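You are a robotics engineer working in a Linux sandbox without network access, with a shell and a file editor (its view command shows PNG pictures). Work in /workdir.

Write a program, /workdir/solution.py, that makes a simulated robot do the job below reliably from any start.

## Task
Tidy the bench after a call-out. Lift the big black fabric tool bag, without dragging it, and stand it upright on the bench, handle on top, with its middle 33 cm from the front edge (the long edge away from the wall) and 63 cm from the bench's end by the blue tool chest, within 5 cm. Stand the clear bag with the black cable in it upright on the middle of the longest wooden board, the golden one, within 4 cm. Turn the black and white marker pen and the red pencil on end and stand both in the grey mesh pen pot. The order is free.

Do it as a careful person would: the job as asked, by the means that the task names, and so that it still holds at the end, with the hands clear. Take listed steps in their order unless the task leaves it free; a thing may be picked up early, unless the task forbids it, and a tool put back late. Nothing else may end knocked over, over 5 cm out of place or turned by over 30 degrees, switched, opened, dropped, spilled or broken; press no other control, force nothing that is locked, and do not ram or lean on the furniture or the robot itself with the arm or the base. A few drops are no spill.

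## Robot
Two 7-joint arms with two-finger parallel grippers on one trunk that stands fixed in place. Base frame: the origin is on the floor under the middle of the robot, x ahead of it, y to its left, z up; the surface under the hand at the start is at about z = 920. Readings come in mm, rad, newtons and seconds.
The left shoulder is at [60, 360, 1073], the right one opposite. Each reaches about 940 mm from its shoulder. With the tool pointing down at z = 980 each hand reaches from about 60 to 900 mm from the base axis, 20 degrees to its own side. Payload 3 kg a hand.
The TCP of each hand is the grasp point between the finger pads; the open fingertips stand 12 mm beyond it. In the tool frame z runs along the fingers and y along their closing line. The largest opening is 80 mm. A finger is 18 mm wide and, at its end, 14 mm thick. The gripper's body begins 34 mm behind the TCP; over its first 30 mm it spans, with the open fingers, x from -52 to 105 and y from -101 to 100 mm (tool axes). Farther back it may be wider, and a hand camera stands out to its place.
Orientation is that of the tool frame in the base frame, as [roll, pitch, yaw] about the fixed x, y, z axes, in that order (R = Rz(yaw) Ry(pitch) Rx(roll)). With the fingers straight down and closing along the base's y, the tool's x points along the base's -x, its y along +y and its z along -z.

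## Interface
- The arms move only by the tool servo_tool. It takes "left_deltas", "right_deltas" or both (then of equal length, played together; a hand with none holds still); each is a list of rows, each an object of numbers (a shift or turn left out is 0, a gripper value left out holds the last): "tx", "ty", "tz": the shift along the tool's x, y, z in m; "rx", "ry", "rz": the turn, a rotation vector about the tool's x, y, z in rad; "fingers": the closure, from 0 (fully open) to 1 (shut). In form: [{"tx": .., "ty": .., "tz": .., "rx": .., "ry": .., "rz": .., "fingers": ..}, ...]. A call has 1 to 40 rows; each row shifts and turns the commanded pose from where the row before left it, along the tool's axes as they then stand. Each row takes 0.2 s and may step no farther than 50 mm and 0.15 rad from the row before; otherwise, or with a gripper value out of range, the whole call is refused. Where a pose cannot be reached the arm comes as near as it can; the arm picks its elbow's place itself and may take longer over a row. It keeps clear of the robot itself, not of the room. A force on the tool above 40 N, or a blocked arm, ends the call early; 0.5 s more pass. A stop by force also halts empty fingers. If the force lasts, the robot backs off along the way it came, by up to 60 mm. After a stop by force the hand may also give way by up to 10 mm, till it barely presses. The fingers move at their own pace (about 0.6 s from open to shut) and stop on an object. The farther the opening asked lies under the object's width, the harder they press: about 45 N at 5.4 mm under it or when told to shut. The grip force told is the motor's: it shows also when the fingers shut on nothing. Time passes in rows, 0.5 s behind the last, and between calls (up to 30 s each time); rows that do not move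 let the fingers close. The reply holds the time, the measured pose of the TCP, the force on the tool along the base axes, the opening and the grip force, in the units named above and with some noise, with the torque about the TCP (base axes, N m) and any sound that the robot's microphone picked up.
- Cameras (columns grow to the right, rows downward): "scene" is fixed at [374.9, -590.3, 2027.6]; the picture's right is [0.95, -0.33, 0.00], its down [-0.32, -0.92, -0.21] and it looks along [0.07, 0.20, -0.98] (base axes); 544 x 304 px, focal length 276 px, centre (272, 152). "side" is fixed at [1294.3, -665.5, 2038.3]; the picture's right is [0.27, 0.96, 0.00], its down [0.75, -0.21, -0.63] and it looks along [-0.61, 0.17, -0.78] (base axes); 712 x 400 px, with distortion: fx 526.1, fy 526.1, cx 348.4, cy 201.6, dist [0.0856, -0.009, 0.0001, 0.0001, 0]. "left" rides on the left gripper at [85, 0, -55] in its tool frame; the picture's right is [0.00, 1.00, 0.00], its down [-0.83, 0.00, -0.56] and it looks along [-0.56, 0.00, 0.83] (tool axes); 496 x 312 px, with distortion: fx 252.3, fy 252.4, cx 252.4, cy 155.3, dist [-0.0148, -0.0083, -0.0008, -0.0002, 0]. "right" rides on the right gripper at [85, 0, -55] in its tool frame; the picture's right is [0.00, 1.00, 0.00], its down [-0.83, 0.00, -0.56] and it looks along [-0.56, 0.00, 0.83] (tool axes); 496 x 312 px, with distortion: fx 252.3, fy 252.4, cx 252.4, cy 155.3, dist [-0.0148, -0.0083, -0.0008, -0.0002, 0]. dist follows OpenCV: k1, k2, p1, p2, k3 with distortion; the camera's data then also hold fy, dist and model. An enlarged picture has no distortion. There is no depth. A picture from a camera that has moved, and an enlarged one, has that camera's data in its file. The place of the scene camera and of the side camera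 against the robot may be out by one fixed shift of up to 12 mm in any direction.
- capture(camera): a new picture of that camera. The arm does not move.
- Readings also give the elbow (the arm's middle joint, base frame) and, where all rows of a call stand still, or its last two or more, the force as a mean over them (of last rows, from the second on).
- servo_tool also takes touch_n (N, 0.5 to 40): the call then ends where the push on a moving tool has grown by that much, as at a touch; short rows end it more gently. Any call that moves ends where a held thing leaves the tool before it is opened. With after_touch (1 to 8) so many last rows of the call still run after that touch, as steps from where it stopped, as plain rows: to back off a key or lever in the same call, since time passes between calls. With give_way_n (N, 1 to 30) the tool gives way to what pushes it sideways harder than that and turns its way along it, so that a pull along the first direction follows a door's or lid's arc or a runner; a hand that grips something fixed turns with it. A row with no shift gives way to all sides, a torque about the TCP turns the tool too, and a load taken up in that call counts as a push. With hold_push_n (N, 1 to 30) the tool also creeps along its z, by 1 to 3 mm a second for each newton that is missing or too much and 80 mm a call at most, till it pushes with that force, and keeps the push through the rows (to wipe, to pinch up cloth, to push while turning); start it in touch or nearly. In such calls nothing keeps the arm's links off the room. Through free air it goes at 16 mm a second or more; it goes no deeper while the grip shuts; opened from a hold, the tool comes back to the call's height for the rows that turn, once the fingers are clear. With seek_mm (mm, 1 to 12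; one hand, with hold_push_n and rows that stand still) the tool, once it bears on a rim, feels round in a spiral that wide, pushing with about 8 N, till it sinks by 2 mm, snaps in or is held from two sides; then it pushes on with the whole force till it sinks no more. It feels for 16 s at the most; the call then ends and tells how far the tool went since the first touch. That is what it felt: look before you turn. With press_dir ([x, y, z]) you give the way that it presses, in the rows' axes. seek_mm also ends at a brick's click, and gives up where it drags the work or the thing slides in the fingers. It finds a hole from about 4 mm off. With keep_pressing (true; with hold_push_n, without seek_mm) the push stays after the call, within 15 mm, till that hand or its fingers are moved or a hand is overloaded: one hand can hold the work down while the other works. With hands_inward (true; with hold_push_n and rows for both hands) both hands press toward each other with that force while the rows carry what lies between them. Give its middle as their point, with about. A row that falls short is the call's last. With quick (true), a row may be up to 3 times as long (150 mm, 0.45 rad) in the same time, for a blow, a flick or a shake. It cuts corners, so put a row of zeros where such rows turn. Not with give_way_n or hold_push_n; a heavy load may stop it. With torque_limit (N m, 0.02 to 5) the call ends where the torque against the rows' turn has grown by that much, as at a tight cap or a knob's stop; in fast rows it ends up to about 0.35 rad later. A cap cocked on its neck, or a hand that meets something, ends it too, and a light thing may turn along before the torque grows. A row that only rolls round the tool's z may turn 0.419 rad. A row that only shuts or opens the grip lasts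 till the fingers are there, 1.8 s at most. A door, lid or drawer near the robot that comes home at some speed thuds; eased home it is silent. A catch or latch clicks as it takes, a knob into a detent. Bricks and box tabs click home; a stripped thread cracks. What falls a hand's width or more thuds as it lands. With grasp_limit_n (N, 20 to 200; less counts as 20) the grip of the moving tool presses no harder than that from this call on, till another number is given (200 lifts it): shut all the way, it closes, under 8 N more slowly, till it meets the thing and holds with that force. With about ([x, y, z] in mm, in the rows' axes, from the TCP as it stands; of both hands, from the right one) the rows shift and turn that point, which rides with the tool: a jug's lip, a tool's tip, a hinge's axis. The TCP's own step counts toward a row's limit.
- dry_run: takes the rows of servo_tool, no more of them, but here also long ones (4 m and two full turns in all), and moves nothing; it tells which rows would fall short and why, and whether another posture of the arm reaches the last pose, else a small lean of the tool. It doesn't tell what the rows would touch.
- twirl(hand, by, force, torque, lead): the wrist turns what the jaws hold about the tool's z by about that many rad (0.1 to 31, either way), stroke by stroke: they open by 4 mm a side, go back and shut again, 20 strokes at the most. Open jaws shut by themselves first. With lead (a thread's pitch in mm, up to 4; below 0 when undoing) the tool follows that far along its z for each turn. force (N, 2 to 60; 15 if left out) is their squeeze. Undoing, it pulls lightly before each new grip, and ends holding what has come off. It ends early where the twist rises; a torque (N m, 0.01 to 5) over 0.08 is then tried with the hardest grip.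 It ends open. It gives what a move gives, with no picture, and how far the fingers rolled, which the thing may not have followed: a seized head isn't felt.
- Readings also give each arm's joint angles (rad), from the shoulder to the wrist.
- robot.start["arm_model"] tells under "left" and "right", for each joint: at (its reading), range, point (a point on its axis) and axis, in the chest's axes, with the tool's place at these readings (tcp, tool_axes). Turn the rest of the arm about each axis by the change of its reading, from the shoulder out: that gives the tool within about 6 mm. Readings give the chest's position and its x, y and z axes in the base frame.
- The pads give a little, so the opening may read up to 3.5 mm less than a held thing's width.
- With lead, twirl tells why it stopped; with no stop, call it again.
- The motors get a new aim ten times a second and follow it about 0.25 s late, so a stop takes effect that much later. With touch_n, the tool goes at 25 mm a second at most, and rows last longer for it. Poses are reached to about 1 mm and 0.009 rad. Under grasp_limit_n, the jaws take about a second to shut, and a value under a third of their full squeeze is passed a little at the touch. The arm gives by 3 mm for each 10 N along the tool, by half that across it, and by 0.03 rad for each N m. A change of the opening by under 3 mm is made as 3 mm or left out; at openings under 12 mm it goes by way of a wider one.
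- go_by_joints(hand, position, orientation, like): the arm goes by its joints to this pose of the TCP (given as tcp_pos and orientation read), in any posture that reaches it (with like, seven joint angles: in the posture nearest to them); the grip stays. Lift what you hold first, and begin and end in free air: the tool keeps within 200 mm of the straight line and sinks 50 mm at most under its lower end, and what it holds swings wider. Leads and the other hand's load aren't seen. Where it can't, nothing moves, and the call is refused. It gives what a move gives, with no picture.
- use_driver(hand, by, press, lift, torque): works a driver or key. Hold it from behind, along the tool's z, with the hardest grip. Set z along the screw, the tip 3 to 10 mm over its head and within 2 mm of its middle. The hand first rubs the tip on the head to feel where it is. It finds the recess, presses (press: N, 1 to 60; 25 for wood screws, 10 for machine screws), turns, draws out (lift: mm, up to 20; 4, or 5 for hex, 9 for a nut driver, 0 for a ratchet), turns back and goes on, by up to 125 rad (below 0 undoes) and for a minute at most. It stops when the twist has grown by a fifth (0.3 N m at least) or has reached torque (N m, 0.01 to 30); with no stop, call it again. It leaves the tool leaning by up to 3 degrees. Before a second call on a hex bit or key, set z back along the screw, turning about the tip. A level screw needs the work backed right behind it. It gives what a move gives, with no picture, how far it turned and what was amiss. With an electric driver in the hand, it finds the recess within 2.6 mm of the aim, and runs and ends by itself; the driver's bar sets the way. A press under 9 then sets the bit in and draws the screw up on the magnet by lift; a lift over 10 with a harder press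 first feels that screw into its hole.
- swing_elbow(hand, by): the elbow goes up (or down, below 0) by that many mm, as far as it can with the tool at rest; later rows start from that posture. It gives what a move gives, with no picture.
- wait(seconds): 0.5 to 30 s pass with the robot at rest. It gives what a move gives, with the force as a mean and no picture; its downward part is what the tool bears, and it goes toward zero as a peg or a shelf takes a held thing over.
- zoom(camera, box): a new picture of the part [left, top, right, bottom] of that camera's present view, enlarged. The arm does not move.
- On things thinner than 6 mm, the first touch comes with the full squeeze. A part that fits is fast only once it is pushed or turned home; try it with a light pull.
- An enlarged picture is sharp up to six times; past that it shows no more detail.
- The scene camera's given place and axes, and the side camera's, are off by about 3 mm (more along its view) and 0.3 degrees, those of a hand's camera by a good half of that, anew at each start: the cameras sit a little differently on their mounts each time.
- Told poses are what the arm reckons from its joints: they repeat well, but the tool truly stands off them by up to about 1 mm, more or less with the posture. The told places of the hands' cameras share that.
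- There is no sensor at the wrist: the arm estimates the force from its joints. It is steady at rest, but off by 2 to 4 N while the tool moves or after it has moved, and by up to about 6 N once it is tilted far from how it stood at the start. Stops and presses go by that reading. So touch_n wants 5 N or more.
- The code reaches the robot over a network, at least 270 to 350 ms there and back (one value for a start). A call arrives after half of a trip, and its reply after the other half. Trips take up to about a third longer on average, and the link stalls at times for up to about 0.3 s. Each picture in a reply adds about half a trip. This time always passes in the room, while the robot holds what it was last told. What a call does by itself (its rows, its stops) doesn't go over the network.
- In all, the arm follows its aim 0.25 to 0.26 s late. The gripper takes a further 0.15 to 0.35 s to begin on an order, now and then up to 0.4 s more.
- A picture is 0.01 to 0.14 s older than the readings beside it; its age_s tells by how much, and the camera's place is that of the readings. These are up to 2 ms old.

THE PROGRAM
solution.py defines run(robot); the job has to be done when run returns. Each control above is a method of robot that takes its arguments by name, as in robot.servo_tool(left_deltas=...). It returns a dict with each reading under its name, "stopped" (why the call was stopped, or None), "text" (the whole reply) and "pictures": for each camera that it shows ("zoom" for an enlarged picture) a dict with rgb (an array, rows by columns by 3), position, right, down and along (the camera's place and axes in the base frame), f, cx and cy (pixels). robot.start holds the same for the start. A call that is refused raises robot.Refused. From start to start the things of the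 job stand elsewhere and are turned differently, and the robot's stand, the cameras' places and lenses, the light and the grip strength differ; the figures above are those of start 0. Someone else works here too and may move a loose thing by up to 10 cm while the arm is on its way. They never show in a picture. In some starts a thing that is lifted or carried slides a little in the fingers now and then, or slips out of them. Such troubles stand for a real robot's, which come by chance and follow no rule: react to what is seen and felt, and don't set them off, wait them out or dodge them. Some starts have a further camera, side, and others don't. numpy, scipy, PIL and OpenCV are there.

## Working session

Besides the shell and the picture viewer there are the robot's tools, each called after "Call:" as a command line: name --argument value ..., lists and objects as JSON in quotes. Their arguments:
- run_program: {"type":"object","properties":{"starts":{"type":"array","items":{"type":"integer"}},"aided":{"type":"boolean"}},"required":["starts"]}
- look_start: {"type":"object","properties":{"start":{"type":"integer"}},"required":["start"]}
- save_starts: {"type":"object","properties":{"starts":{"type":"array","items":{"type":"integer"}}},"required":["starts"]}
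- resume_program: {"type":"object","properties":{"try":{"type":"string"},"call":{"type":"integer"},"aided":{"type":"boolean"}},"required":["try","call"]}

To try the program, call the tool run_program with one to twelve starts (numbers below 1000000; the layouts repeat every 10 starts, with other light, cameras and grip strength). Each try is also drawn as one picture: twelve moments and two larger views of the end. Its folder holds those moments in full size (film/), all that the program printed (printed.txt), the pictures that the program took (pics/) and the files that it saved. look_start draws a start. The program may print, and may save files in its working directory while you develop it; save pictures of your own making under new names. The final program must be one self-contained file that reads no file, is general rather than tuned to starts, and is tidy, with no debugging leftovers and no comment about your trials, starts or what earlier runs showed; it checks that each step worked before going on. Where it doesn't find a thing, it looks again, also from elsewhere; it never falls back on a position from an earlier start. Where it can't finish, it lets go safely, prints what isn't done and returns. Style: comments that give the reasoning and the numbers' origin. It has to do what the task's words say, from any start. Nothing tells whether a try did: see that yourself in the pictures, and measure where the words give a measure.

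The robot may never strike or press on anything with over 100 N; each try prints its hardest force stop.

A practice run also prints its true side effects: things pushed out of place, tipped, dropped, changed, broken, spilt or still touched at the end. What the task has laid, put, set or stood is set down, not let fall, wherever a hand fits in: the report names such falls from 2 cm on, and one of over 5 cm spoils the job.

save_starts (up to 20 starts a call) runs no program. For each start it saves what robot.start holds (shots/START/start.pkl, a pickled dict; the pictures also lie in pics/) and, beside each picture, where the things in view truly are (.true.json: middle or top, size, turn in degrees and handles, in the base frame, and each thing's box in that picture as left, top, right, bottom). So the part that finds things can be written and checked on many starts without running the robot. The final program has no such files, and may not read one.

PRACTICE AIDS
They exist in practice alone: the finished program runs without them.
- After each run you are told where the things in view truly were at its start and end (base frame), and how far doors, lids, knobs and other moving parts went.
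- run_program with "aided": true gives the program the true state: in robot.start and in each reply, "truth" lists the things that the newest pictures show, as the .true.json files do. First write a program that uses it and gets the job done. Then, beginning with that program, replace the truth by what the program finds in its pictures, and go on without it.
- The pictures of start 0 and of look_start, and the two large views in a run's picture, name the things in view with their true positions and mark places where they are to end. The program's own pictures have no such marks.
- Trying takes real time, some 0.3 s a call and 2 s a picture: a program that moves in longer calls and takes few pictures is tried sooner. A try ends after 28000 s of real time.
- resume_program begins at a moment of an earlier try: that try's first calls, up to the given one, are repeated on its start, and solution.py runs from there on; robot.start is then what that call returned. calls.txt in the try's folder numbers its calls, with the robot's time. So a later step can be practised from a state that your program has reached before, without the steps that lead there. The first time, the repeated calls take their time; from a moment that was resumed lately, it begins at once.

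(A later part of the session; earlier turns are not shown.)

```bash
cd /workdir; cat src/30_motion.py src/40_pictures.py
```

```text
class Trouble(Exception):
    """A step did not go as planned; the message says what was seen or felt."""


class Caught(Exception):
    """A hand cannot get free, so the arms must not move on."""


@dataclass
class Plan:
    hand: str
    frames: np.ndarray      # the tool's key frames, in their order
    first: np.ndarray       # the postures at the first and the last of them
    last: np.ndarray
    merit: float            # 1 with ample room and joint travel, less for all that is tight or costly
    detail: object = None


def other_hand(hand):
    return HANDS[1 - HANDS.index(hand)]


class Body:
    """Plans and makes the arms' moves. One arm works at a time, while the other is parked."""

    CRUISE = BENCH_Z + 260      # an empty hand travels above the tallest thing, wherever that may have been put

    def __init__(self, robot, layout):
        self.robot, self.layout = robot, layout
        self.readings = robot.start
        x, _, z = np.array(robot.start["chest axes"])
        chest = pose(robot.start["chest position"], z, x)
        self.arms = {hand: Arm(robot.start["arm_model"][hand], chest) for hand in HANDS}
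        self.load = {hand: np.empty((0, 4)) for hand in HANDS}     # balls round what a hand holds
        self.parking = {hand: self.posture(hand) for hand in HANDS}
        self.parked = set()
        self.holding = False

    def frame(self, hand):
        frame = np.eye(4)
        frame[:3, :3] = Rotation.from_euler("xyz", self.readings[f"{hand}_orientation"]).as_matrix()
        frame[:3, 3] = self.readings[f"{hand}_tcp_pos"]
        return frame

    def posture(self, hand):
        return np.array(self.readings[f"{hand}_joint angles"], float)

    def opening(self, hand):
        return self.readings[f"{hand}_width"]

    def force(self, hand):
        return np.array(self.readings[f"{hand}_force"], float)

    # ---- planning

    def room(self, hand, q, blocks, balls, other_posture):
        """The least room (mm) that the arm and these balls on its tool have at the postures q."""
        arm = self.arms[hand]
        links, tool = arm.links(q)
        on_tool = carried(tool, balls[:, :3])
        centres = np.concatenate([links[:, 2:], on_tool], 1)
        radii = np.concatenate([Arm.LINK_RADII[2:], balls[:, 3]])
        # The links keep a hand's width above the bench, for the low clutter that is not modelled.
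        room = np.minimum(clearance(centres, radii, blocks),
                          (links[:, 2:, 2] - Arm.LINK_RADII[2:]).min(1) - BENCH_Z - 60)
        columns = [Block(level(each.shoulder), 0.0, (0, 0), each.shoulder[2] + 40, 85) for each in self.arms.values()]
        room = np.minimum(room, clearance(centres, radii, columns + [Block(POLE, 0.0, (0, 0), 3000, 30)]))
        own = np.linalg.norm(on_tool[:, :, None] - links[:, None, :4], axis=-1)
        room = np.minimum(room, (own - balls[:, 3, None] - Arm.LINK_RADII[:4]).min((1, 2)))
        other_links, other_tool = self.arms[other_hand(hand)].links(other_posture[None])
        # Two big balls are enough for the idle hand.
        idle = np.vstack([other_links[0], carried(other_tool[0], [(0, 0, -60), (0, 0, -200)])])
        idle_radii = np.append(Arm.LINK_RADII, [125, 80])
        apart = np.linalg.norm(centres[:, :, None] - idle, axis=-1) - radii[:, None] - idle_radii
        return np.minimum(room, apart.min((1, 2)) - 20)

    def plans(self, hand, options, blocks, opening, good=0.75):
        """Plans, best first, for options of (cost, key frames, detail).

        Each option is tried from several postures and followed the way the servo would, with the least
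        joint motion. Cheap options come first, and the search ends once a plan has the merit good.
        """
        if not options:
            return []
        arm, balls = self.arms[hand], hand_balls(opening)
        options = sorted(options, key=lambda option: option[0])
        keys = np.array([option[1] for option in options], float)
        usable = np.linalg.norm(keys[..., :3, 3] - arm.shoulder, axis=-1).max(1) < 945
        usable &= clearance(carried(keys, balls[:, :3]), balls[:, 3], blocks).min(1) > 3
        usable = np.flatnonzero(usable)
        seeds = np.vstack([self.posture(hand), arm.seeds])
        found = []
        for begin in range(0, len(usable), 48):
            index = np.repeat(usable[begin:begin + 48], len(seeds))
            if found and found[0].merit > min(good, 0.9 - options[index[0]][0]):
                break
            q, alive = arm.solve(np.resize(seeds, (len(index), 7)), keys[index, 0], 30, centring=0.2)
            path = [keys[usable[begin:begin + 48], 0]]
            for key in np.swapaxes(keys[usable[begin:begin + 48], 1:], 0, 1):
                path += between(path[-1], key, 45, 0.25)
            first, ease, which = q.copy(), np.ones(len(q)), np.arange(len(q))
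            for frames in path:
                which, q = which[alive], q[alive]
                if not len(which):
                    break
                before = q
                q, alive = arm.solve(q, frames[which // len(seeds)], 3)
                room, slack = self.room(hand, q, blocks, balls, self.parking[other_hand(hand)]), arm.slack(q)
                alive &= (room > 3) & (slack > 0.04) & (np.abs(q - before).max(1) < 0.6)
                ease[which] = np.minimum(ease[which], np.minimum(room / 25, slack / 0.3))
            for at, last in zip(which[alive[:len(which)]], q[alive[:len(which)]]):
                cost, frames, detail = options[index[at]]
                effort = 0.015 * np.linalg.norm(first[at] - self.posture(hand))
                found.append(Plan(hand, np.array(frames), first[at], last, ease[at] - cost - effort, detail))
            found.sort(key=lambda plan: -plan.merit)
        return found

    def route(self, hand, goal, blocks, cruise):
        """Postures that lead to the goal by straight lines in joint space, or None."""
        arm, start, other = self.arms[hand], self.posture(hand), self.posture(other_hand(hand))
        balls = np.vstack([hand_balls(FULL_OPENING), self.load[hand]])
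        ends = self.room(hand, np.array([start, goal]), blocks, balls, other) - 2

        def clear(stops):
            q = np.vstack([np.linspace(a, b, int(np.abs(b - a).max() / 0.05) + 2) for a, b in zip(stops, stops[1:])])
            # Away from its ends a way keeps 45 mm of room; near them it needs only the room that they have.
            needed = np.minimum(ends[0] + 40 * np.abs(q - start).max(1) ** 2,
                                ends[1] + 40 * np.abs(q - goal).max(1) ** 2)
            # From a low end it climbs to the cruising height at 45 degrees or more.
            tools = arm.forward(q)[2]
            lowest = (carried(tools, balls[:, :3])[..., 2] - balls[:, 3]).min(1)
            slopes = [lowest[end] - 20 + np.linalg.norm((tools - tools[end])[:, :2, 3], axis=1) for end in (0, -1)]
            return (np.all(lowest >= np.minimum(np.minimum(*slopes), cruise))
                    and np.all(self.room(hand, q, blocks, balls, other) >= np.minimum(needed, 45)))

        if clear([start, goal]):
            return [goal]
        for rise in (80, 160, 260):
            raised = shifted(arm.forward(np.array([start, goal]))[2], rise * UP)
            high = arm.solve(np.array([start, goal]), raised, 12)[0]
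            for stops in ([high[0], goal], [high[1], goal], [high[0], high[1], goal]):
                if clear([start] + stops):
                    return stops
        random = np.random.default_rng(0)
        vias = np.clip((start + goal) / 2 + random.normal(0, 0.6, (300, 7)), arm.low + 0.1, arm.high - 0.1)
        vias = vias[self.room(hand, vias, blocks, balls, other) > 80]
        for via in sorted(vias, key=lambda q: np.linalg.norm(q - start) + np.linalg.norm(q - goal))[:60]:
            for stops in ([via, goal], [high[0], via, high[1], goal]):
                if clear([start] + stops):
                    return stops
        return None

    # ---- moving

    def call(self, control, **arguments):
        """Runs a control that moves, keeps its readings and returns why it stopped early, if it did."""
        self.readings = getattr(self.robot, control)(**arguments)
        stopped = self.readings["stopped"]
        if self.holding and stopped and "left the tool" in stopped:
            self.holding = False
            raise Trouble("it has slipped out of the fingers")
        return stopped

    def travel(self, hand, goal):
        """Goes to a posture through free air, high up if it can; returns whether there was a way."""
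        # What a hand holds is carried low, so that it has not far to fall.
        for cruise in (BENCH_Z,) if len(self.load[hand]) else (self.CRUISE, BENCH_Z):
            stops = self.route(hand, goal, self.layout.blocks(floor=30 if len(self.load[hand]) else 100), cruise)
            if stops is not None:
                break
        else:
            return False
        self.parked.discard(hand)
        for stop in stops:
            # Short legs keep the robot's own way close to the line that was checked.
            legs = int(np.abs(stop - self.posture(hand)).max() / 1.0) + 1
            for q in np.linspace(self.posture(hand), stop, legs + 1)[1:]:
                self.leg(hand, q)
        return True

    def leg(self, hand, q, halvings=2):
        """A move by the joints; where the robot refuses it, in halves, and at last by the servo."""
        frame = self.arms[hand].forward(q[None])[2][0]
        try:
            stopped = self.call("go_by_joints", hand=hand, position=frame[:3, 3].tolist(), like=q.tolist(),
                                orientation=Rotation.from_matrix(frame[:3, :3]).as_euler("xyz").tolist())
        except self.robot.Refused:
            if not halvings:
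                return self.glide(hand, [frame])
            self.leg(hand, (self.posture(hand) + q) / 2, halvings - 1)
            return self.leg(hand, q, halvings - 1)
        if stopped:
            raise Trouble(stopped)

    def park(self, hand):
        if hand not in self.parked and not self.travel(hand, self.parking[hand]):
            raise Trouble(f"the {hand} arm has no clear way back")
        self.parked.add(hand)

    def begin(self, plans):
        """Goes to the start of the best of these plans that there is a way to; returns that plan, or None."""
        for plan in plans[:12]:
            self.park(other_hand(plan.hand))
            if self.travel(plan.hand, plan.first):
                return plan
        return None

    def rows(self, hand, frames, step, turn):
        """The servo's rows for straight lines through the frames, at most step mm and turn rad each."""
        path = [self.frame(hand)]
        for frame in frames:
            path += between(path[-1], frame, step, turn)
        rows = []
        for a, b in zip(path, path[1:]):
            shift = a[:3, :3].T @ (b - a)[:3, 3] / 1000
            rows.append(dict(zip(("tx", "ty", "tz", "rx", "ry", "rz"), [*shift.tolist(), *turn_between(a, b).tolist()])))
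        return rows

    def feel(self, hand, frames, step=25.0, turn=0.1, **options):
        """Moves through the frames; returns why it stopped early, if it did."""
        rows = self.rows(hand, frames, step, turn)
        for begin in range(0, len(rows), 40):
            stopped = self.call("servo_tool", **{f"{hand}_deltas": rows[begin:begin + 40]}, **options)
            if stopped:
                return stopped
        return None

    def glide(self, hand, frames, step=25.0, turn=0.1, **options):
        """Like feel, for a move that has to get to its end."""
        stopped = self.feel(hand, frames, step, turn, **options)
        if stopped:
            raise Trouble(stopped)
        missed = np.linalg.norm((self.frame(hand) - frames[-1])[:3, 3])
        if missed > 12 or np.linalg.norm(turn_between(self.frame(hand), frames[-1])) > 0.1:
            raise Trouble(f"the {hand} arm fell short by {missed:.0f} mm")

    def grip(self, hand, opening, **options):
        """Drives the fingers to this opening, or on to what is between them; returns the opening then."""
        closure = float(np.clip(1 - opening / FULL_OPENING, 0, 1))
        self.call("servo_tool", **{f"{hand}_deltas": [{"fingers": closure}]}, **options)
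        return self.opening(hand)

    def weigh(self, hand):
        """The weight that the hand bears (N), read at rest."""
        self.call("wait", seconds=0.6)
        return -self.force(hand)[2]
class View:
    """A picture with its camera, turned into maps of the colours that tell the things from the bench.

    The maps are logarithms of ratios, so a step in them does not depend on exposure or colour cast.
    What is hidden or outside the picture reads NaN.
    """

    def __init__(self, picture, opening=None):
        self.position = np.array(picture["position"], float)
        self.axes = np.array([picture[name] for name in ("right", "down", "along")], float)
        self.focus = np.array([picture["f"], picture.get("fy", picture["f"])], float)
        self.centre = np.array([picture["cx"], picture["cy"]], float) - 0.5
        self.distortion = (0, 0) if picture.get("dist") is None else picture["dist"]
        self.on_hand = opening is not None
        red, green, blue = cv2.split(cv2.GaussianBlur(np.asarray(picture["rgb"], np.float32), (0, 0), 0.7))
        # Wood is much redder than blue; black, grey and white things and the floor are not.
        wood = np.maximum(red - 0.7 * blue, 0)
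        grey = -np.log(wood / max(np.percentile(wood, 92), 40) + 0.25)
        red, green, blue = (np.log(channel + 15) for channel in (red, green, blue))
        # Film and mesh take the yellow out of the wood behind them, even where that is overexposed.
        gold = 2 * green - red - blue
        self.maps = dict(grey=grey, gold=gold, veil=grey - 2 * gold, red=red - green - gold, white=blue, black=-green)
        self.hidden = np.zeros_like(red)
        if self.on_hand:
            # The fingers reach up to 0.28 focal lengths under the middle; their pads are 105 mm away.
            rows, columns = np.indices(red.shape)
            self.hidden[(rows > self.centre[1] + 0.28 * self.focus[1])
                        & (np.abs(columns - self.centre[0]) > (opening / 2 - 4) / 105 * self.focus[0])] = np.nan

    def project(self, points):
        """The pixels of points (..., 3), and their depths."""
        local = (np.asarray(points, float) - self.position) @ self.axes.T
        depth = np.maximum(local[..., 2], 20.0)
        ray = local[..., :2] / depth[..., None]
        square = np.minimum((ray ** 2).sum(-1, keepdims=True), 2.0)
        ray = ray * (1 + self.distortion[0] * square + self.distortion[1] * square ** 2)
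        return (ray * self.focus + self.centre).astype(np.float32), depth

    def read(self, colour, pixels):
        """A map's values at pixels (rows, columns, 2)."""
        pixels = pixels.astype(np.float32)
        return cv2.remap(self.maps[colour], pixels, None, cv2.INTER_LINEAR) + cv2.remap(
            self.hidden, pixels, None, cv2.INTER_LINEAR, borderValue=np.nan)

    def without(self, point_sets):
        """This view with all that is behind the convex hulls of these sets of points hidden."""
        view = copy(self)
        view.hidden = self.hidden.copy()
        for points in point_sets:
            pixels, depth = self.project(points)
            if np.any(depth > 20):
                cv2.fillConvexPoly(view.hidden, cv2.convexHull(pixels[depth > 20].round().astype(np.int32)), np.nan)
        return view


def outline(pixels, count):
    """Evenly spaced points on the convex hulls of sets of pixels (sets, pixels, 2), and the outward normals."""
    sets = np.arange(len(pixels))[:, None]
    ways = heading(np.linspace(0, 2 * np.pi, 41))[:, :2].astype(np.float32)
    corners = pixels[sets, np.argmax(ways @ np.swapaxes(pixels, 1, 2), 2)]
    sides = np.diff(corners, axis=1)
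    lengths = np.linalg.norm(sides, axis=2) + 1e-4
    ends = np.cumsum(lengths, 1)
    runs = ends[:, -1:] * ((np.arange(count, dtype=np.float32) + 0.5) / count)
    side = (runs[:, :, None] > ends[:, None, :-1]).sum(2)
    tangents = sides[sets, side] / lengths[sets, side, None]
    points = corners[sets, side + 1] - tangents * (ends[sets, side] - runs)[..., None]
    return points, tangents[..., ::-1] * np.float32([1, -1])


@dataclass
class Part:
    """A convex piece of a thing, which stands out from what is round it by a step in a colour map."""
    corners: np.ndarray
    colour: str
    step: float
    depth: float = 12.0     # it may be probed this far in from its outline
    evenness: float = 0.0


def agreement(parts, frames, views, band, count=48):
    """How much of the parts' outlines the views show, -1 to 1, for a thing at each of these frames.

    The colours are compared up to band mm to each side of an outline: a wide band finds a thing
    from afar, a narrow one places it exactly. What no view sees counts neither for nor against.
    """
    total, seen = np.zeros((2, len(frames)))
    for part in parts:
        corners = carried(frames, part.corners)
        for view in views:
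            pixels, depths = view.project(corners)
            inside = (np.abs(pixels - view.centre) < view.centre).all(2).any(1) & (depths.min(1) > 20)
            if not inside.any():
                continue
            points, normals = outline(pixels[inside], count)
            scale = (view.focus[0] / depths[inside].mean(1))[:, None, None]     # pixels to the mm
            inward, outward = (normals * np.maximum(reach * scale, 1.5) for reach in (min(band, part.depth), band))
            steps = sum(view.read(part.colour, points - share * inward) - view.read(part.colour, points + share * outward)
                        for share in (0.35, 1.0)) / 2
            known, shown = np.isfinite(steps), np.nan_to_num(np.tanh(steps / part.step))
            # The edge of some bigger thing fits one side only; so what is not shown all round is taken off.
            uneven = known * (shown - shown.sum(1, keepdims=True) / np.maximum(known.sum(1, keepdims=True), 1))
            one_sided = np.linalg.norm((uneven[..., None] * normals).sum(1), axis=1)
            weight = np.minimum(scale[:, 0, 0], 1.0) / (count * len(parts))
            total[inside] += weight * (shown.sum(1) - part.evenness * one_sided)
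            seen[inside] += weight * known.sum(1)
    return total / (seen + 0.2)
```

```bash
cd /workdir; cat src/45_finding.py
```

```text
def rod(start, end, radius):
    """The corners of a piece of a pen that lies along x."""
    around = np.linspace(0, 2 * np.pi, 8, endpoint=False)
    return np.array([(x, radius * np.cos(a), radius + radius * np.sin(a)) for x in (start, end) for a in around])


def disc(radius, height):
    return radius * heading(np.linspace(0, 2 * np.pi, 24, endpoint=False)) + height * UP


@dataclass
class Look:
    """What a thing looks like."""
    parts: list
    size: tuple         # half its length and half its width
    period: float       # it looks the same again after this turn; 0 if it is round
    enough: float       # the least agreement in close views that counts as seeing it
    close: tuple        # how it is best looked at: from how many sides, at what tilt (degrees), from how far

    @property
    def corners(self):
        return np.vstack([part.corners for part in self.parts])

    @property
    def slender(self):
        return self.size[0] > 2 * self.size[1]


# The corners of the three crumpled shapes were fitted to their outlines in pictures from all sides.
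BAG_CORNERS = np.array([
    (-131, -127, 20), (-142, 126, 51), (139, -117, 51), (139, 128, 54), (-107, -100, 134), (-28, 120, 128),
    (110, 99, 131), (116, -73, 148), (-87, 16, 196), (-64, -50, 191), (27, -60, 194), (-43, 62, 240), (42, 61, 240)])
FILM_CORNERS = np.array([
    (47, 22, -4), (-47, -8, 20), (-37, -22, 25), (-36, 32, 2), (15, -30, 14), (31, -39, 57), (-20, -39, 85),
    (-44, 35, 124), (35, 41, 148), (-36, -32, 155), (24, -36, 166), (48, -5, 160), (-51, 19, 200), (-42, -3, 195),
    (-3, 38, 181), (47, 19, 199)])
COIL_CORNERS = np.array([
    (-20, 18, 26), (-27, 12, 44), (-24, -20, 40), (17, -19, 47), (23, 19, 30), (-31, -11, 130), (-24, -21, 139),
    (-21, 19, 139), (23, -20, 139), (24, 21, 142), (28, 7, 131), (-19, 0, 163), (-2, 17, 167), (4, -17, 165),
    (17, 9, 163)])
BOARD_CORNERS = np.array(list(product((-BOARD_HALF[0], BOARD_HALF[0]), (-BOARD_HALF[1], BOARD_HALF[1]), (0, BOARD_HEIGHT))))
LOOKS = {
    "bag": Look([Part(BAG_CORNERS, "grey", 0.6, 30)], (110, 100), 2 * np.pi, 0.2, (3, 45, 430)),
    "pouch": Look([Part(COIL_CORNERS, "grey", 0.4), Part(FILM_CORNERS, "veil", 0.4)],
                  (40, 30), 2 * np.pi, 0.31, (3, 38, 330)),
    "pot": Look([Part(np.vstack([disc(40, 2), disc(41.5, 97)]), "veil", 0.25, 12, 0.5)],
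                (40, 40), 0.0, 0.2, (2, 25, 350)),
    "board": Look([Part(BOARD_CORNERS, "gold", 0.1, 30)], BOARD_HALF, np.pi, 0.2, (2, 25, 480)),
    "marker": Look([Part(rod(-68, 68, 8.3), "veil", 0.5, 8, 0.7), Part(rod(-60, 20, 8.3), "white", 0.3, 8, 0.7),
                    Part(rod(20, 68, 8.3), "black", 0.6, 8, 0.7)], (68, 8), 2 * np.pi, 0.2, (1, 20, 390)),
    "pencil": Look([Part(rod(-68, 68, 3.8), "red", 0.5, 3.5, 1.0)], (68, 4), np.pi, 0.2, (1, 20, 390)),
}


def frames_at(rows, height):
    """Upright frames at this height for rows of (x, y, yaw)."""
    frames = np.tile(np.eye(4), (len(rows), 1, 1))
    frames[:, :3, :3] = Rotation.from_rotvec(np.outer(rows[:, 2], UP)).as_matrix()
    frames[:, :3, 3] = np.column_stack([rows[:, :2], np.full(len(rows), height)])
    return frames


def climb(score, start, scales, step, finest):
    """The peak of score(rows, step) near start, on ever finer grids of step times scales; and its height."""
    around = np.array(list(product(*[(0, -scale, scale) if scale else (0,) for scale in scales])))
    best = np.array(start, float)
    while True:
        for _ in range(6):
            scores = score(best + step * around, step)
            best += step * around[np.argmax(scores)]
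            if np.argmax(scores) == 0:
                break
        if step <= finest:
            return best, float(scores.max())
        step /= 2


def fitted(parts, views, frames_of, start, scales, step, finest=0.7):
    """The row of numbers near start whose frame fits the views best, and its agreement."""
    def score(rows, step):
        return agreement(parts, frames_of(rows), views, max(1.6 * step, 4.0), 48 if step > 2 else 96)

    return climb(score, start, scales, step, finest)


def refined(look, place, views, step, finest=0.7):
    """The place near this one that fits the views best."""
    turn = bool(look.period) / max(look.size[0], 40)
    (x, y, yaw), score = fitted(look.parts, views, lambda rows: frames_at(rows, place.foot[2]),
                                [*place.foot[:2], place.yaw], (1, 1, turn), step, finest)
    return Place(np.array([x, y, place.foot[2]]), yaw, score)


def grid(half, grain):
    """Level points, grain apart, out to half[0] along x and half[1] along y."""
    x, y = np.meshgrid(*(np.arange(-int(size / grain), int(size / grain) + 1) * grain for size in half))
    return np.stack([x, y, np.zeros_like(x)], -1)


def standing_out(view, part, spots, window):
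    """How far the part's colour at a grid of spots is above its mean over a window of them, -1 to 1."""
    values = view.read(part.colour, view.project(spots)[0])
    known = np.isfinite(values).astype(np.float32)
    mean = cv2.blur(np.nan_to_num(values), (window, window)) / (cv2.blur(known, (window, window)) + 1e-6)
    return np.tanh((values - mean) / (2 * part.step))


def flat_fits(look, views, spots, yaws, grain):
    """How well a flat thing fits at each yaw and spot: the views are laid together at its height and filtered."""
    offsets = grid([np.hypot(*look.size) + 4 * grain] * 2, grain)
    fits = np.full((len(yaws), *spots.shape[:2]), np.inf, np.float32)
    for part in look.parts:
        middle, half = (part.corners.max(0) + part.corners.min(0)) / 2, np.ptp(part.corners, axis=0) / 2
        layers = np.array([standing_out(view, part, spots + middle[2] * UP, int(6 * half[1] / grain) + 5) for view in views])
        mosaic = (np.nansum(layers, 0) / (np.isfinite(layers).sum(0) + 0.5)).astype(np.float32)
        for fit, yaw in zip(fits, yaws):
            outside = (np.abs(offsets @ upright(np.zeros(3), yaw)[:3, :3] - middle) - half)[..., :2].max(-1)
            patch, border = outside <= 0, (outside > grain) & (outside < 4 * grain)
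            np.minimum(fit, cv2.filter2D(mosaic, -1, (patch / patch.sum() - border / border.sum()).astype(np.float32)), fit)
    return fits


def guesses(look, views, area):
    """The ten likeliest places on a grid over the area, which is a block."""
    length, width = look.size
    grain = max(width / 6, 3.0) if look.slender else width / 3
    spots = carried(upright(area.middle, area.yaw), grid(np.add(area.half, length * look.slender), grain))
    if look.slender:
        yaws = np.arange(0, look.period, max(width / length / 2, 0.08))
        fits = flat_fits(look, views, spots, yaws, grain)
    else:
        yaws = np.radians([0, 60, 120] if look.period else [0])
        frames = [shifted(np.tile(upright(np.zeros(3), area.yaw + yaw), (spots[..., 0].size, 1, 1)), spots.reshape(-1, 3))
                  for yaw in yaws]
        fits = np.array([agreement(look.parts, each, views, 1.3 * grain, 24).reshape(spots.shape[:2]) for each in frames])
    strength, found = np.where(area.distance(spots) <= 0, fits.max(0), 0), []
    while len(found) < 10 and strength.max() > 0.02:
        peak = np.unravel_index(np.argmax(strength), strength.shape)
        found.append(Place(spots[peak], area.yaw + yaws[np.argmax(fits[:, peak[0], peak[1]])]))
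        strength[np.linalg.norm(spots - spots[peak], axis=-1) < max(length, 45)] = 0
    return found


def best_turn(look, place, views):
    """The best fit near this place, whichever way the thing may be turned."""
    step = float(np.clip(look.size[1] / 4, 4, 16))
    turns = np.arange(0, look.period or 0.1, np.pi if look.slender else np.pi / 6)
    rough = [refined(look, Place(place.foot, place.yaw + turn), views, step, step / 2) for turn in turns]
    return by_score(refined(look, each, views, step / 2) for each in by_score(rough)[:4])[0]


def by_score(places):
    return sorted(places, key=lambda place: -place.score)


def search(look, views, area):
    """The three best fits in the area, best first."""
    # The fixed cameras may be 15 mm out: good for guessing, but not for placing.
    close = [view for view in views if view.on_hand]
    step, distinct = float(np.clip(look.size[1] / 3, 6, 24)), []
    for place in by_score(refined(look, guess, close, step, step / 2) for guess in guesses(look, views, area)):
        if area.distance(place.foot) < 20 and all(gap(place.foot, better.foot) > 25 for better in distinct):
            distinct.append(place)
    return by_score(best_turn(look, place, close) for place in distinct[:3])


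def pen_in_pot(name, pot, views):
    """The foot and the top of the pen as it stands in the pot, if it does; and the agreement."""
    length, radius = PENS[name]
    room = POT_RADIUS - radius
    parts = [part for part in LOOKS[name].parts if part.colour != "veil"]      # the mesh is as grey as a pen

    def ends(rows):
        """Rows give where the pen's axis meets the pot's floor and where it passes the rim."""
        low, high = (np.column_stack([offset * room / np.maximum(np.linalg.norm(offset, axis=1, keepdims=True), room),
                                      np.full(len(rows), height)]) + pot.foot
                     for offset, height in ((rows[:, :2], POT_FLOOR), (rows[:, 2:], POT_HEIGHT)))
        return low, low + length * unit(high - low)

    def fit(way_up):
        def frames_of(rows):
            low, top = ends(rows)
            x = way_up * unit(top - low)
            y = unit(np.cross(x, [1, 0, 0]))
            frames = np.tile(np.eye(4), (len(rows), 1, 1))
            frames[:, :3] = np.stack([x, y, np.cross(x, y), (low + top) / 2 - radius * np.cross(x, y)], -1)
            return frames

        spots = [spot[:2] for spot in grid((room, room), room / 4).reshape(-1, 3) if np.linalg.norm(spot) < 1.1 * room]
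        rows = np.array([np.concatenate(pair) for pair in product(spots[::2], spots)])
        likely = rows[np.argsort(-agreement(parts, frames_of(rows), views, 8.0, 32))[:4]]
        return [fitted(parts, views, frames_of, row, (1, 1, 1, 1), 4, 1) for row in likely]

    row, score = max(fit(1) + fit(-1), key=lambda found: found[1])
    return tuple(end[0] for end in ends(row[None])), score


def pen_in_hand(name, tool, grasp, view):
    """The grasp as the hand's camera shows it: a pen may slide in the fingers and swing about them."""
    def frames_of(rows):
        return np.array([tool @ np.linalg.inv(regrasped(row)) for row in rows])

    def regrasped(row):
        slide, swing = row
        return shifted(turned(grasp, grasp[:3, 1], swing, carried(grasp, [(0, 0, 4)])[0]), [slide, 0, 0])

    rows = np.array(list(product(np.arange(-15.0, 31, 5), np.radians(np.arange(-100, 101, 5)))))
    likely = rows[np.argmax(agreement(LOOKS[name].parts, frames_of(rows), [view], 6.0))]
    row, score = fitted(LOOKS[name].parts, [view], frames_of, likely, (1, 0.015), 2)
    known = agreement(LOOKS[name].parts, frames_of([(0, 0)]), [view], 4.0, 96)[0]
    return regrasped(row), row, score, known


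def edge_agreement(views, starts, runs, outward, band):
    """How much of an edge of the bench the views show, for lines from starts (number, 3) along runs.

    Only a camera above the bench sees the top's own edge; from outside, the frame below it shows.
    """
    points = starts[:, None] + np.linspace(0, 1, 50)[:, None] * runs[:, None]
    total, seen = np.zeros((2, len(points)))
    for view in views:
        steps = sum(side * view.read("grey", view.project(points + side * share * band * outward[:, None])[0])
                    for side, share in product((1, -1), (0.35, 1.0))) / 2
        weight = (((view.position - starts) * outward).sum(1) < 20) * view.focus[0] / view.project(points)[1].T
        total += np.nansum(weight * np.tanh(steps / 0.5).T, 0)
        seen += (weight * np.isfinite(steps).T).sum(0)
    return total / (seen + 5)


def front_edge(views, bag):
    """The bench as far as its front edge tells, with the corner put abreast of the bag; and the agreement.

    The front edge is the straight step from wood to floor that runs between the bag and the robot.
    """
    def benches(rows):
        inward = heading(rows[:, 0])
        return bag - rows[:, 1:] * inward, inward, np.cross(inward, UP)

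    def score(rows, step):
        abreast, inward, along = benches(rows)
        between_them = (abreast * inward).sum(1) > 50
        return between_them * edge_agreement(views, abreast - 400 * along, 800 * along, -inward, 2 * step + 2)

    rows = np.array(list(product(bearing(bag) + np.radians(np.arange(-90, 90, 2)), np.arange(80.0, 600, 10))))
    best, height = climb(score, rows[np.argmax(score(rows, 7))], (1 / 400, 1), 6, 1)
    return Bench(*(each[0] for each in benches(best[None]))), height


def bench_end(views, bench):
    """The bench with its corner at the free end, on the left, where the tool chest stands; and the agreement."""
    def score(rows, step):
        corners, inward = np.column_stack([rows[:, :2], np.full(len(rows), BENCH_Z)]), heading(rows[:, 2])
        along = np.cross(inward, UP)
        # Clutter hides the end's back part, so only its front third is used.
        return (edge_agreement(views, corners + 10 * inward, 320 * inward, -along, 2 * step + 3)
                + edge_agreement(views, corners + 10 * along, 1200 * along, -inward, 2 * step + 3))

    corners = bench.corner - np.arange(-100, 1500, 8)[:, None] * bench.along
    inward, along = (np.tile(way, (len(corners), 1)) for way in (bench.inward, bench.along))
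    ends = edge_agreement(views, corners + 10 * inward, 320 * inward, -along, 14)
    (x, y, yaw), _ = climb(score, [*corners[np.argmax(ends), :2], bearing(bench.inward)], (1, 1, 1 / 700), 4, 0.5)
    return Bench(np.array([x, y, BENCH_Z]), heading(yaw), heading(yaw - np.pi / 2)), float(ends.max())
```

```bash
cd /workdir; cat src/60_plans.py src/65_views.py src/68_eyes.py
```

```text
class Layout:
    """What is known of the bench and the things on it."""

    def __init__(self):
        self.bench = None
        self.places = {}        # bag, pouch, board, pot, and the pens that lie on the bench
        self.potted = {}        # the pens that stand in the pot: (foot, top)

    def put(self, name, place):
        """Gives a thing a new place; the pot takes the pens in it along."""
        if name == "pot" and name in self.places:
            shift = place.foot - self.places[name].foot
            self.potted = {pen: (low + shift, top + shift) for pen, (low, top) in self.potted.items()}
        self.places[name] = place

    def ground(self, name, point):
        """The point on the bench, or on the board, that the named thing would stand on there."""
        on_board = name != "board" and "board" in self.places and self.blocks_of(
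            "board", self.places["board"])[0].distance(level(point) + BENCH_Z * UP) < 0
        return level(point) + (BENCH_Z + BOARD_HEIGHT * on_board) * UP

    def blocks(self, without=(), floor=-20.0):
        """The room that is taken. The bench counts as floor mm high: more to keep over unknown clutter."""
        blocks = [Block(np.zeros(3), 0.0, (5000, 5000), BENCH_Z + floor)]
        if self.bench:
            # Bottles and tins stand along the wall, the tallest 280 mm high.
            blocks.append(Block(self.bench.point(1750, 0), bearing(self.bench.inward), (1000, 3000), BENCH_Z + 290))
        for name, place in self.places.items():
            if name not in without:
                blocks += self.blocks_of(name, place)
        return blocks

    def blocks_of(self, name, place):
        foot, yaw, z = place.foot, place.yaw, place.foot[2]
        if name == "bag":
            # It narrows towards the top.
            return [Block(foot, yaw, BAG_HALF, z + 130), Block(foot, yaw, (125, 105), z + BAG_BODY_HEIGHT),
                    Block(foot, yaw, (90, 65), z + BAG_HEIGHT)]
        if name == "pouch":
            return [Block(foot, yaw, POUCH_HALF, z + POUCH_HEIGHT)]
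        if name == "board":
            return [Block(foot, yaw, BOARD_HALF, z + BOARD_HEIGHT)]
        if name == "pot":
            blocks = [Block(foot, 0.0, (0, 0), z + POT_HEIGHT, POT_RADIUS)]
            for low, top in self.potted.values():
                blocks += [Block(point, 0.0, (0, 0), point[2] + 3, 10) for point in np.linspace(low, top, 8)[5:]]
            return blocks
        length, radius = PENS[name]
        return [Block(foot, yaw, (length / 2, radius), z + 2 * radius)]


def box_points(half, heights):
    """Points at most 30 mm apart all over a footprint, at each of these heights."""
    xs, ys = (np.linspace(-size, size, int(size / 15) + 2) for size in half)
    return np.array(list(product(xs, ys, heights)))


def swept_room(frames, points, blocks):
    """The least room that points of a carried thing have while its frame goes through these frames."""
    path = [frames[0]]
    for frame in frames[1:]:
        path += between(path[-1], frame, 20, 0.15)
    return float(clearance(carried(np.array(path), points), 0.0, blocks).min())


def best_of_hands(body, options, blocks, opening):
    return sorted((plan for hand in HANDS for plan in body.plans(hand, options(hand), blocks, opening)),
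                  key=lambda plan: -plan.merit)


BAG_CLEARANCE = 30.0        # the lowest edge is carried this high: over the boards, and no higher
BAG_OPENING = 44.0          # room for the handle, with the inner finger clear of the zip
BAG_ADVANCE = 54.0          # as it is set down, it rolls this far towards its handle's side


def bag_path(place, goal, grasp, detour):
    """The key frames of the tool and of the bag, from its place to the goal, given the grasp in the bag's frame.

    Pulled straight up, the bag would swing under its handle and so be dragged. The hand therefore
    rises inward and tips with it, such that the bag's middle goes straight up.
    """
    tipping = [turned(np.eye(4), [1, 0, 0], angle, BAG_MIDDLE) for angle in np.linspace(0, BAG_HANG, 4)]
    tipping = [shifted(tip, -carried(tip, [BAG_PIVOT])[0, 2] * UP) for tip in tipping]
    hanging = shifted(tipping[-1], BAG_CLEARANCE * UP)
    landing = Place(goal.foot - BAG_ADVANCE * goal.frame[:3, 1], goal.yaw)
    midway = upright((place.foot + landing.foot) / 2 + detour, (place.yaw + goal.yaw) / 2)
    bag = ([place.frame @ tip for tip in tipping] + [frame @ hanging for frame in (place.frame, midway, landing.frame)]
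           + [landing.frame @ tipping[-1], goal.frame])
    tool = [frame @ grasp for frame in bag]
    hover = shifted(tool[0], -80 * tool[0][:3, 2])
    away = shifted(tool[-1], -70 * tool[-1][:3, 2])
    return [hover] + tool + [away], bag


def bag_plans(body, layout):
    place, bench = layout.places["bag"], layout.bench
    tall = [block for block in layout.blocks(without=["bag"]) if block.top > BENCH_Z + BAG_CLEARANCE]
    flat = [block for name in ("board", *PENS) if name in layout.places
            for block in layout.blocks_of(name, layout.places[name])]
    outline = np.vstack([box_points(BAG_HALF, [0]), box_points((125, 105), [130])])
    begins_with = min(swept_room([place.frame], outline, tall), 25)
    square = place.yaw + wrap(bearing(bench.inward) - place.yaw, np.pi / 2)
    carries = []
    # At the goal a pale board lies 30 mm behind the bag, and a brush touches its corner. So it is stood
    # square to the bench, 16 mm forward and 16 mm away from the end: half of what the task allows.
    for quarters, swerve in product((0, 1, -1, 2, -2), (0, 70)):
        goal = Place(bench.point(BAG_FROM_FRONT - 16, BAG_FROM_END + 16), square + quarters * np.pi / 2)
        detour = -swerve * bench.inward
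        room = swept_room(bag_path(place, goal, np.eye(4), detour)[1], outline, tall)
        footing = float(clearance(carried(goal.frame, box_points(BAG_HALF, [0])), 0.0, flat))
        if room > min(begins_with - 3, 8) and footing > 0:
            carries.append((0.15 * abs(quarters) + swerve / 700 + max(begins_with - room, 0) / 40, goal, detour))
    options = []
    # The fingers come down square to the handle's flats; the hand may lean along the bar for more reach.
    for lean, side, (cost, goal, detour) in product((0, 15, -15, 30, -30), (1, -1), carries):
        grasp = turned(pose(HANDLE, -UP, np.array([side, 0.0, 0.0])), [0, 1, 0], np.radians(lean), HANDLE)
        options.append((cost + abs(lean) / 200, bag_path(place, goal, grasp, detour)[0], goal))
    return best_of_hands(body, lambda hand: options, layout.blocks(without=["bag"], floor=150), BAG_OPENING)


POUCH_CLEARANCE = 30.0      # above the bench, and so 12 mm above the board


def pouch_path(place, goal, grasp, detour):
    """The tool's key frames for taking the pouch from its place to the goal, given the grasp in its frame."""
    height = BENCH_Z + POUCH_CLEARANCE + detour[2]
    midway = upright((place.foot + goal.foot) / 2 + detour, (place.yaw + goal.yaw) / 2)
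    pouch = [place.frame] + [shifted(frame, (height - frame[2, 3]) * UP)
                             for frame in (place.frame, midway, goal.frame)] + [goal.frame]
    tool = [frame @ grasp for frame in pouch]
    # The last look is taken from above, along the pouch's width.
    out = heading(place.yaw) * np.sign(grasp[0, 0])
    hover = pose(place.foot + (POUCH_HEIGHT + 85) * UP + 45 * out, -UP - 0.2 * out, out)
    near = shifted(tool[0], -35 / abs(grasp[2, 2]) * tool[0][:3, 2])
    away = shifted(tool[-1], -90 * tool[-1][:3, 2])
    return [hover, near] + tool + [away], pouch


def pouch_grasp(lean, side):
    """A grasp across the pouch's thickness; with lean > 0 the hand leans over to its camera's side.

    On a wedge only the pads' lowest points bear, and the pouch can swing about them: so they
    are put right above its middle.
    """
    pinch = POUCH_PINCH_HEIGHT * UP
    grasp = pose(pinch + PAD_REACH * UP - [side * np.sign(lean) * PAD_HALF_WIDTH, 0, 0], -UP, np.array([side, 0.0, 0.0]))
    return turned(grasp, [0, side, 0], lean, pinch)


def pouch_plans(body, layout):
    place, board = layout.places["pouch"], layout.places["board"]
    tall = [block for block in layout.blocks(without=["pouch", "board"]) if block.top > BENCH_Z + POUCH_CLEARANCE]
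    outline = box_points(POUCH_HALF, [0, 120])
    begins_with = min(swept_room([place.frame], outline, tall), 30)
    aside = np.cross(UP, unit(level(board.foot - place.foot) + 1e-6))
    detours = [(0.0, np.zeros(3)), (0.08, 70 * aside), (0.08, -70 * aside), (0.15, 140 * aside), (0.15, -140 * aside),
               (0.35, (POT_HEIGHT - 5) * UP)]

    def options(hand):
        found = []
        homeward = unit(level(body.arms[hand].shoulder - board.foot))
        for short, turn in product((0, 15), np.radians(np.arange(-160, 161, 20))):
            goal = Place(board.foot + BOARD_HEIGHT * UP + short * homeward, place.yaw + turn)
            for way_cost, detour in detours:
                midway = (place.foot + goal.foot) / 2 + detour
                room = swept_room(pouch_path(place, goal, pouch_grasp(0.0, 1), detour)[1], outline, tall)
                if room > min(begins_with - 3, 20) and layout.bench.depth(midway) > 70:
                    break
            else:
                continue
            for lean, side in product((0, 15, 25, 35, 42, -15, -25), (1, -1)):
                grasp = pouch_grasp(np.radians(lean), side)
                cost = way_cost + short / 100 + abs(turn) / 30 + (lean / 70) ** 2 + 0.05 * (lean < 0)
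                found.append((cost, pouch_path(place, goal, grasp, detour)[0], (goal, grasp)))
        return found

    return best_of_hands(body, options, layout.blocks(without=["pouch"], floor=120), FULL_OPENING)


PEN_OPENING = {"marker": 44.0, "pencil": 34.0}
PEN_WIDTH = {"marker": (13.0, 22.0), "pencil": (3.5, 10.0)}     # what the opening may read on it
PEN_OVERHANG = {"marker": 21.0, "pencil": 28.0}     # beyond the pads; the fingers then stay above the pot's rim
PEN_LEAN = np.radians(10)                           # a pen is stood leaning away from the hand


def pen_grasp(name, slant, roll):
    """A grasp near the pen's -x end, in the frame of the lying pen, with the pads' corners 1 mm off the bench.

    The hand leans over that end by slant, so that it comes to the pot from above once the pen is on end.
    """
    length, radius = PENS[name]
    axis = np.array([PEN_OVERHANG[name] - length / 2, 0.0, radius])
    grasp = pose(axis, np.array([np.sin(slant), 0, -np.cos(slant)]), np.array([1.0, 0, 0]))
    # A rolled hand has one finger lower than the other.
    dip = (PEN_OPENING[name] / 2 + 14) * abs(np.sin(roll))
    rise = PAD_REACH * np.cos(slant) + PAD_HALF_WIDTH * np.sin(slant) + (1.0 + dip - radius) / np.cos(roll)
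    return turned(shifted(grasp, rise * UP), [1, 0, 0], roll, axis)


def pen_pick_path(place, grasp):
    tool = place.frame @ grasp
    return [shifted(tool, 150 * UP), tool, shifted(tool, 150 * UP)]


def pen_stand_path(name, pot, grasp, yaw, spot, side):
    """The tool's key frames for standing the held pen in the pot with its foot at spot, leaning towards yaw."""
    length, radius = PENS[name]
    ahead = heading(yaw)
    down = -UP * np.cos(PEN_LEAN) - ahead * np.sin(PEN_LEAN)
    foot = pot.foot + POT_FLOOR * UP + spot
    # The pen is spun about its axis so that the fingers close level, whatever the roll of the grasp was.
    sideways = np.cross(-ahead, down)
    spin = np.arctan2(grasp[2, 1], grasp[1, 1]) if grasp[1, 1] > 0 else np.arctan2(-grasp[2, 1], -grasp[1, 1])
    pen = turned(pose(foot, np.cross(down, unit(sideways)), down), down, -spin, foot)
    tool = pen @ shifted(grasp, [-length / 2, 0, -radius])
    above = shifted(tool, (POT_HEIGHT + 50) * UP)
    # The pot is looked at from one side, for the held pen hides the middle of the picture.
    look = pose(pot.foot + (POT_HEIGHT + length + 55) * UP - 45 * ahead + side * np.cross(UP, ahead), -UP, -ahead)
    away = shifted(tool, -60 * tool[:3, 2])
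    return [look, above, tool, away, shifted(away, 110 * UP)]


def pen_spot(name, layout, yaw):
    """Where in the pot the pen's foot goes, and the room that the pen has on its way down there."""
    ahead, radius = heading(yaw), PENS[name][1]
    lean = (POT_HEIGHT - POT_FLOOR) * np.tan(PEN_LEAN)
    spots = np.array([(x, y, 0.0) for x, y in product(np.arange(-24, 25, 3.0), repeat=2)])
    # It comes straight down, so it takes up a strip from its foot to where it will pass the rim.
    strips = spots[:, None] + np.linspace(0, lean, 4)[:, None] * ahead
    room = (POT_RADIUS - 3 - radius - np.linalg.norm(strips, axis=-1)).min(1)
    for other, (low, top) in layout.potted.items():
        shadow = level(np.linspace(low, top, 20) - layout.places["pot"].foot)
        apart = np.linalg.norm(strips[:, :, None] - shadow, axis=-1).min((1, 2))
        room = np.minimum(room, apart - radius - PENS[other][1] + 4)
    return spots[np.argmax(room)], room.max()


def pen_stand_plans(body, layout, name, hand, grasp):
    options = []
    for yaw in np.radians(np.arange(0, 360, 15)):
        spot, room = pen_spot(name, layout, yaw)
        options += [(max(14 - room, 0) / 30, pen_stand_path(name, layout.places["pot"], grasp, yaw, spot, side), None)
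                    for side in (75, -75)]
    # The pot's own block is lowered a little: the fingers are meant to come within 5 mm of its rim.
    pot = layout.blocks_of("pot", layout.places["pot"])
    for block in pot:
        block.top -= 18
    return body.plans(hand, options, layout.blocks(without=[name, "pot"], floor=50) + pot, PEN_OPENING[name])


def pen_plans(body, layout, name):
    """Plans for picking up a pen, each with a grasp that also lets that hand stand it in the pot."""
    lying = layout.places[name]
    options = []
    for end, slant, roll in product((0, 1), (35, 22), (0, 10, -10) if name == "marker" else (0,)):
        place = Place(lying.foot, lying.yaw + end * np.pi)
        grasp = pen_grasp(name, np.radians(slant), np.radians(roll))
        options.append(((35 - slant) / 70 + abs(roll) / 35, pen_pick_path(place, grasp), (end, grasp)))
    plans = []
    for hand in HANDS:
        stands = {}
        for plan in body.plans(hand, options, layout.blocks(without=[name], floor=-22), PEN_OPENING[name]):
            grasp = plan.detail[1]
            if grasp.tobytes() not in stands:
                if len(stands) >= 2 and any(stands.values()):
                    continue
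                stands[grasp.tobytes()] = pen_stand_plans(body, layout, name, hand, grasp)
            merits = [stand.merit - 0.03 * np.linalg.norm(stand.first - plan.last) for stand in stands[grasp.tobytes()]]
            if merits:
                plan.merit -= max(0.9 - max(merits), 0)
                plans.append(plan)
    return sorted(plans, key=lambda plan: -plan.merit)
def camera_pose(target, side, tilt, distance, spin=0.0):
    """The tool's frame when its camera looks at the target from the bearing side, tilt off the vertical.

    With no spin the fingers point as steeply down as they can; spin turns the picture about its middle.
    """
    along = -np.cos(tilt) * UP - np.sin(tilt) * heading(side)
    down = np.sin(tilt) * UP - np.cos(tilt) * heading(side)
    frame = pose(np.zeros(3), np.cos(CAMERA_SLANT) * along - np.sin(CAMERA_SLANT) * down, -along)
    frame = turned(frame, along, spin, np.zeros(3))
    return shifted(frame, target - distance * along - frame[:3, :3] @ CAMERA_IN_TOOL)


def view_plans(body, layout, name, target, sides, tilt, distance):
    """Plans for looking at the named thing from one of these sides; flatter and from farther off if need be."""
    hiding = [block for block in layout.blocks(without=[name]) if block.top > BENCH_Z + 50]
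    options = []
    for side, (flatter, farther) in product(sides, ((0, 1), (-0.25, 1), (0.2, 1.3), (0.4, 1.7))):
        sight = np.cos(tilt + flatter) * UP + np.sin(tilt + flatter) * heading(side)
        # What stands in the line of sight, before the thing or behind it, takes away from its outline.
        line = target + np.linspace((BENCH_Z - target[2]) / sight[2], distance, 20)[:, None] * sight
        cost = max(60 - clearance(line, 0.0, hiding), 0) / 200 + abs(flatter) / 2 + (farther - 1) / 2
        options += [(cost + abs(spin) / 15, [camera_pose(target, side, tilt + flatter, distance * farther, spin)], side)
                    for spin in np.radians([0, 60, -60, 120, -120, 180])]
    plans = best_of_hands(body, lambda hand: options, layout.blocks(floor=BAG_HEIGHT), FULL_OPENING)
    # The arm that is out is preferred, for a change of arms takes time.
    return sorted(plans, key=lambda plan: 0.1 * (plan.hand in body.parked) - plan.merit)


def fan_plans(body, hand, outward):
    """Plans for an overview from 530 mm above the bench, turned outward from straight ahead by this angle."""
    yaw = outward if hand == "left" else -outward
    target = level(body.arms[hand].shoulder) + 560 * heading(yaw) + BENCH_Z * UP
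    options = [(0.0, [camera_pose(target, yaw + np.pi, np.radians(24), 580)], None)]
    return body.plans(hand, options, [], FULL_OPENING)
class Eyes:
    """Finds the bench and the things on it, and keeps the layout up to date."""

    def __init__(self, body, layout):
        self.body, self.layout = body, layout
        self.cameras = list(body.robot.start["pictures"])
        self.overview = []      # views of all the bench; they are dropped when something has moved

    def picture(self, camera):
        picture = self.body.robot.capture(camera=camera)["pictures"][camera]
        return View(picture, self.body.opening(camera) if camera in HANDS else None)

    def unhidden(self, name, views):
        """The views without what the other tall things take up in them."""
        hulls = []
        for other, place in self.layout.places.items():
            if other != name and other in ("bag", "pouch", "pot"):
                corners = LOOKS[other].corners
                hulls.append(carried(place.frame, corners + 0.15 * (corners - corners.mean(0))))
        return [view.without(hulls) for view in views]

    def look_at(self, name, target, count, tilt, distance, sides=np.radians(np.arange(0, 360, 30))):
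        """Up to count views of the target, from sides that lie well apart."""
        views = []
        while len(views) < count:
            plan = self.body.begin(view_plans(self.body, self.layout, name, target, sides, np.radians(tilt), distance))
            if plan is None:
                break
            views.append(self.picture(plan.hand))
            sides = [side for side in sides if abs(wrap(side - plan.detail)) > 1.0]
        return views

    def survey(self):
        """Takes a new overview: by all cameras while the arms are parked, and then a fan of views by each hand."""
        for hand in sorted(HANDS, key=lambda hand: -abs(self.body.frame(hand)[1, 3])):
            self.body.parking[hand] = fan_plans(self.body, hand, np.radians(75))[0].first
            self.body.park(hand)
        self.overview = [self.picture(camera) for camera in self.cameras]
        for hand, outward in product(HANDS, np.radians([25, -25])):
            if self.body.begin(fan_plans(self.body, hand, outward)):
                self.overview.append(self.picture(hand))

    def sweep(self):
        """Adds views from right above the work area to the overview, for what hides behind the bag."""
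        for from_end, from_front in product((450, 750, 1050, 1350), (150, 500)):
            self.overview += self.look_at(None, self.layout.bench.point(from_front, from_end), 1, 15, 480)

    def find_bench(self):
        """Measures the front edge and the end. The bag is the thing to start from: big, and black on the wood."""
        self.survey()
        in_reach = Block(np.array([620.0, 0.0, BENCH_Z]), 0.0, (500, 1100), BENCH_Z + BAG_HEIGHT)
        for bag in search(LOOKS["bag"], self.overview, in_reach):
            self.layout.places["bag"] = bag
            bench, agreed = front_edge(self.unhidden(None, self.overview), bag.foot)
            if agreed > 0.2:
                break
        else:
            raise Trouble("the bench's front edge is not to be seen")
        for looks in range(4):
            bench, agreed = bench_end([view for view in self.unhidden(None, self.overview) if view.on_hand], bench)
            if agreed > 0.4 and looks:
                self.layout.bench = bench
                return
            # A close look at the corner; where none was seen, farther and farther to the left.
            from_end = 60 if agreed > 0.4 else -bench.corner @ bench.along - 500 - 300 * looks
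            self.overview += self.look_at(None, bench.point(150, from_end), 1, 25, 520, [bearing(bench.along)])
        raise Trouble("the bench's end is not to be seen")

    def examine(self, name, guess, extra=0):
        """Looks closely at the guess; if the thing is there, it goes into the layout, and the views are returned."""
        look = LOOKS[name]
        count, tilt, distance = look.close
        middle = guess.foot + look.corners[:, 2].max() / 2 * UP
        views = self.unhidden(name, self.look_at(name, middle, count + extra, tilt, distance))
        for fit in search(look, views, guess.surroundings)[:1] if views else []:
            ground = self.layout.ground(name, fit.foot)
            if ground[2] != fit.foot[2]:
                fit = best_turn(look, Place(ground, fit.yaw), views)
            if fit.score >= look.enough:
                self.layout.put(name, fit)
                return views
        return None

    def find(self, name, extra=0):
        """Places a thing by close looks: where it was last, or else at the likeliest places in ever more views."""
        if name in self.layout.places:
            # It may have been moved between two of the views, so a second set is taken.
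            for more in (extra, 1):
                views = self.examine(name, self.layout.places[name], more)
                if views:
                    return views
            del self.layout.places[name]
            self.overview = []
        for more_views in (None if self.overview else self.survey, self.sweep):
            if more_views:
                more_views()
            for guess in search(LOOKS[name], self.unhidden(name, self.overview), self.layout.bench.work_area):
                views = self.examine(name, guess, extra)
                if views:
                    return views
        self.overview = []
        raise Trouble(f"the {name} is not to be seen")

    def find_in_pot(self, name):
        """Looks into the pot, from more sides if need be; returns whether this pen stands in it."""
        for extra in (0, 2):
            views = self.find("pot", extra)
            ends, agreed = pen_in_pot(name, self.layout.places["pot"], views)
            if agreed > 0.2:
                self.layout.potted[name] = ends
                return True
        self.layout.potted.pop(name, None)
        return False

    def locate(self, name):
        """Brings a thing's entry in the layout up to date. A pen may lie on the bench or stand in the pot."""
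        if name in self.layout.potted and self.find_in_pot(name):
            return
        try:
            self.find(name)
        except Trouble:
            if name not in PENS or not self.find_in_pot(name):
                raise

    def glance(self, hand, name):
        """Where one picture shows a thing, at or near its known place; None if it does not show it."""
        look, last = LOOKS[name], self.layout.places[name]
        held = [centre + side * radius * way for *centre, radius in self.body.load[hand]
                for side, way in product((1, -1), np.eye(3))]
        views = self.unhidden(name, [self.picture(hand).without([carried(self.body.frame(hand), held)] if held else [])])
        seen = refined(look, last, views, 4)
        for other in search(look, views, last.surroundings):
            if gap(other.foot, seen.foot) > 12 and other.score > seen.score + 0.04:
                seen = other
        return seen if seen.score >= look.enough else None
```

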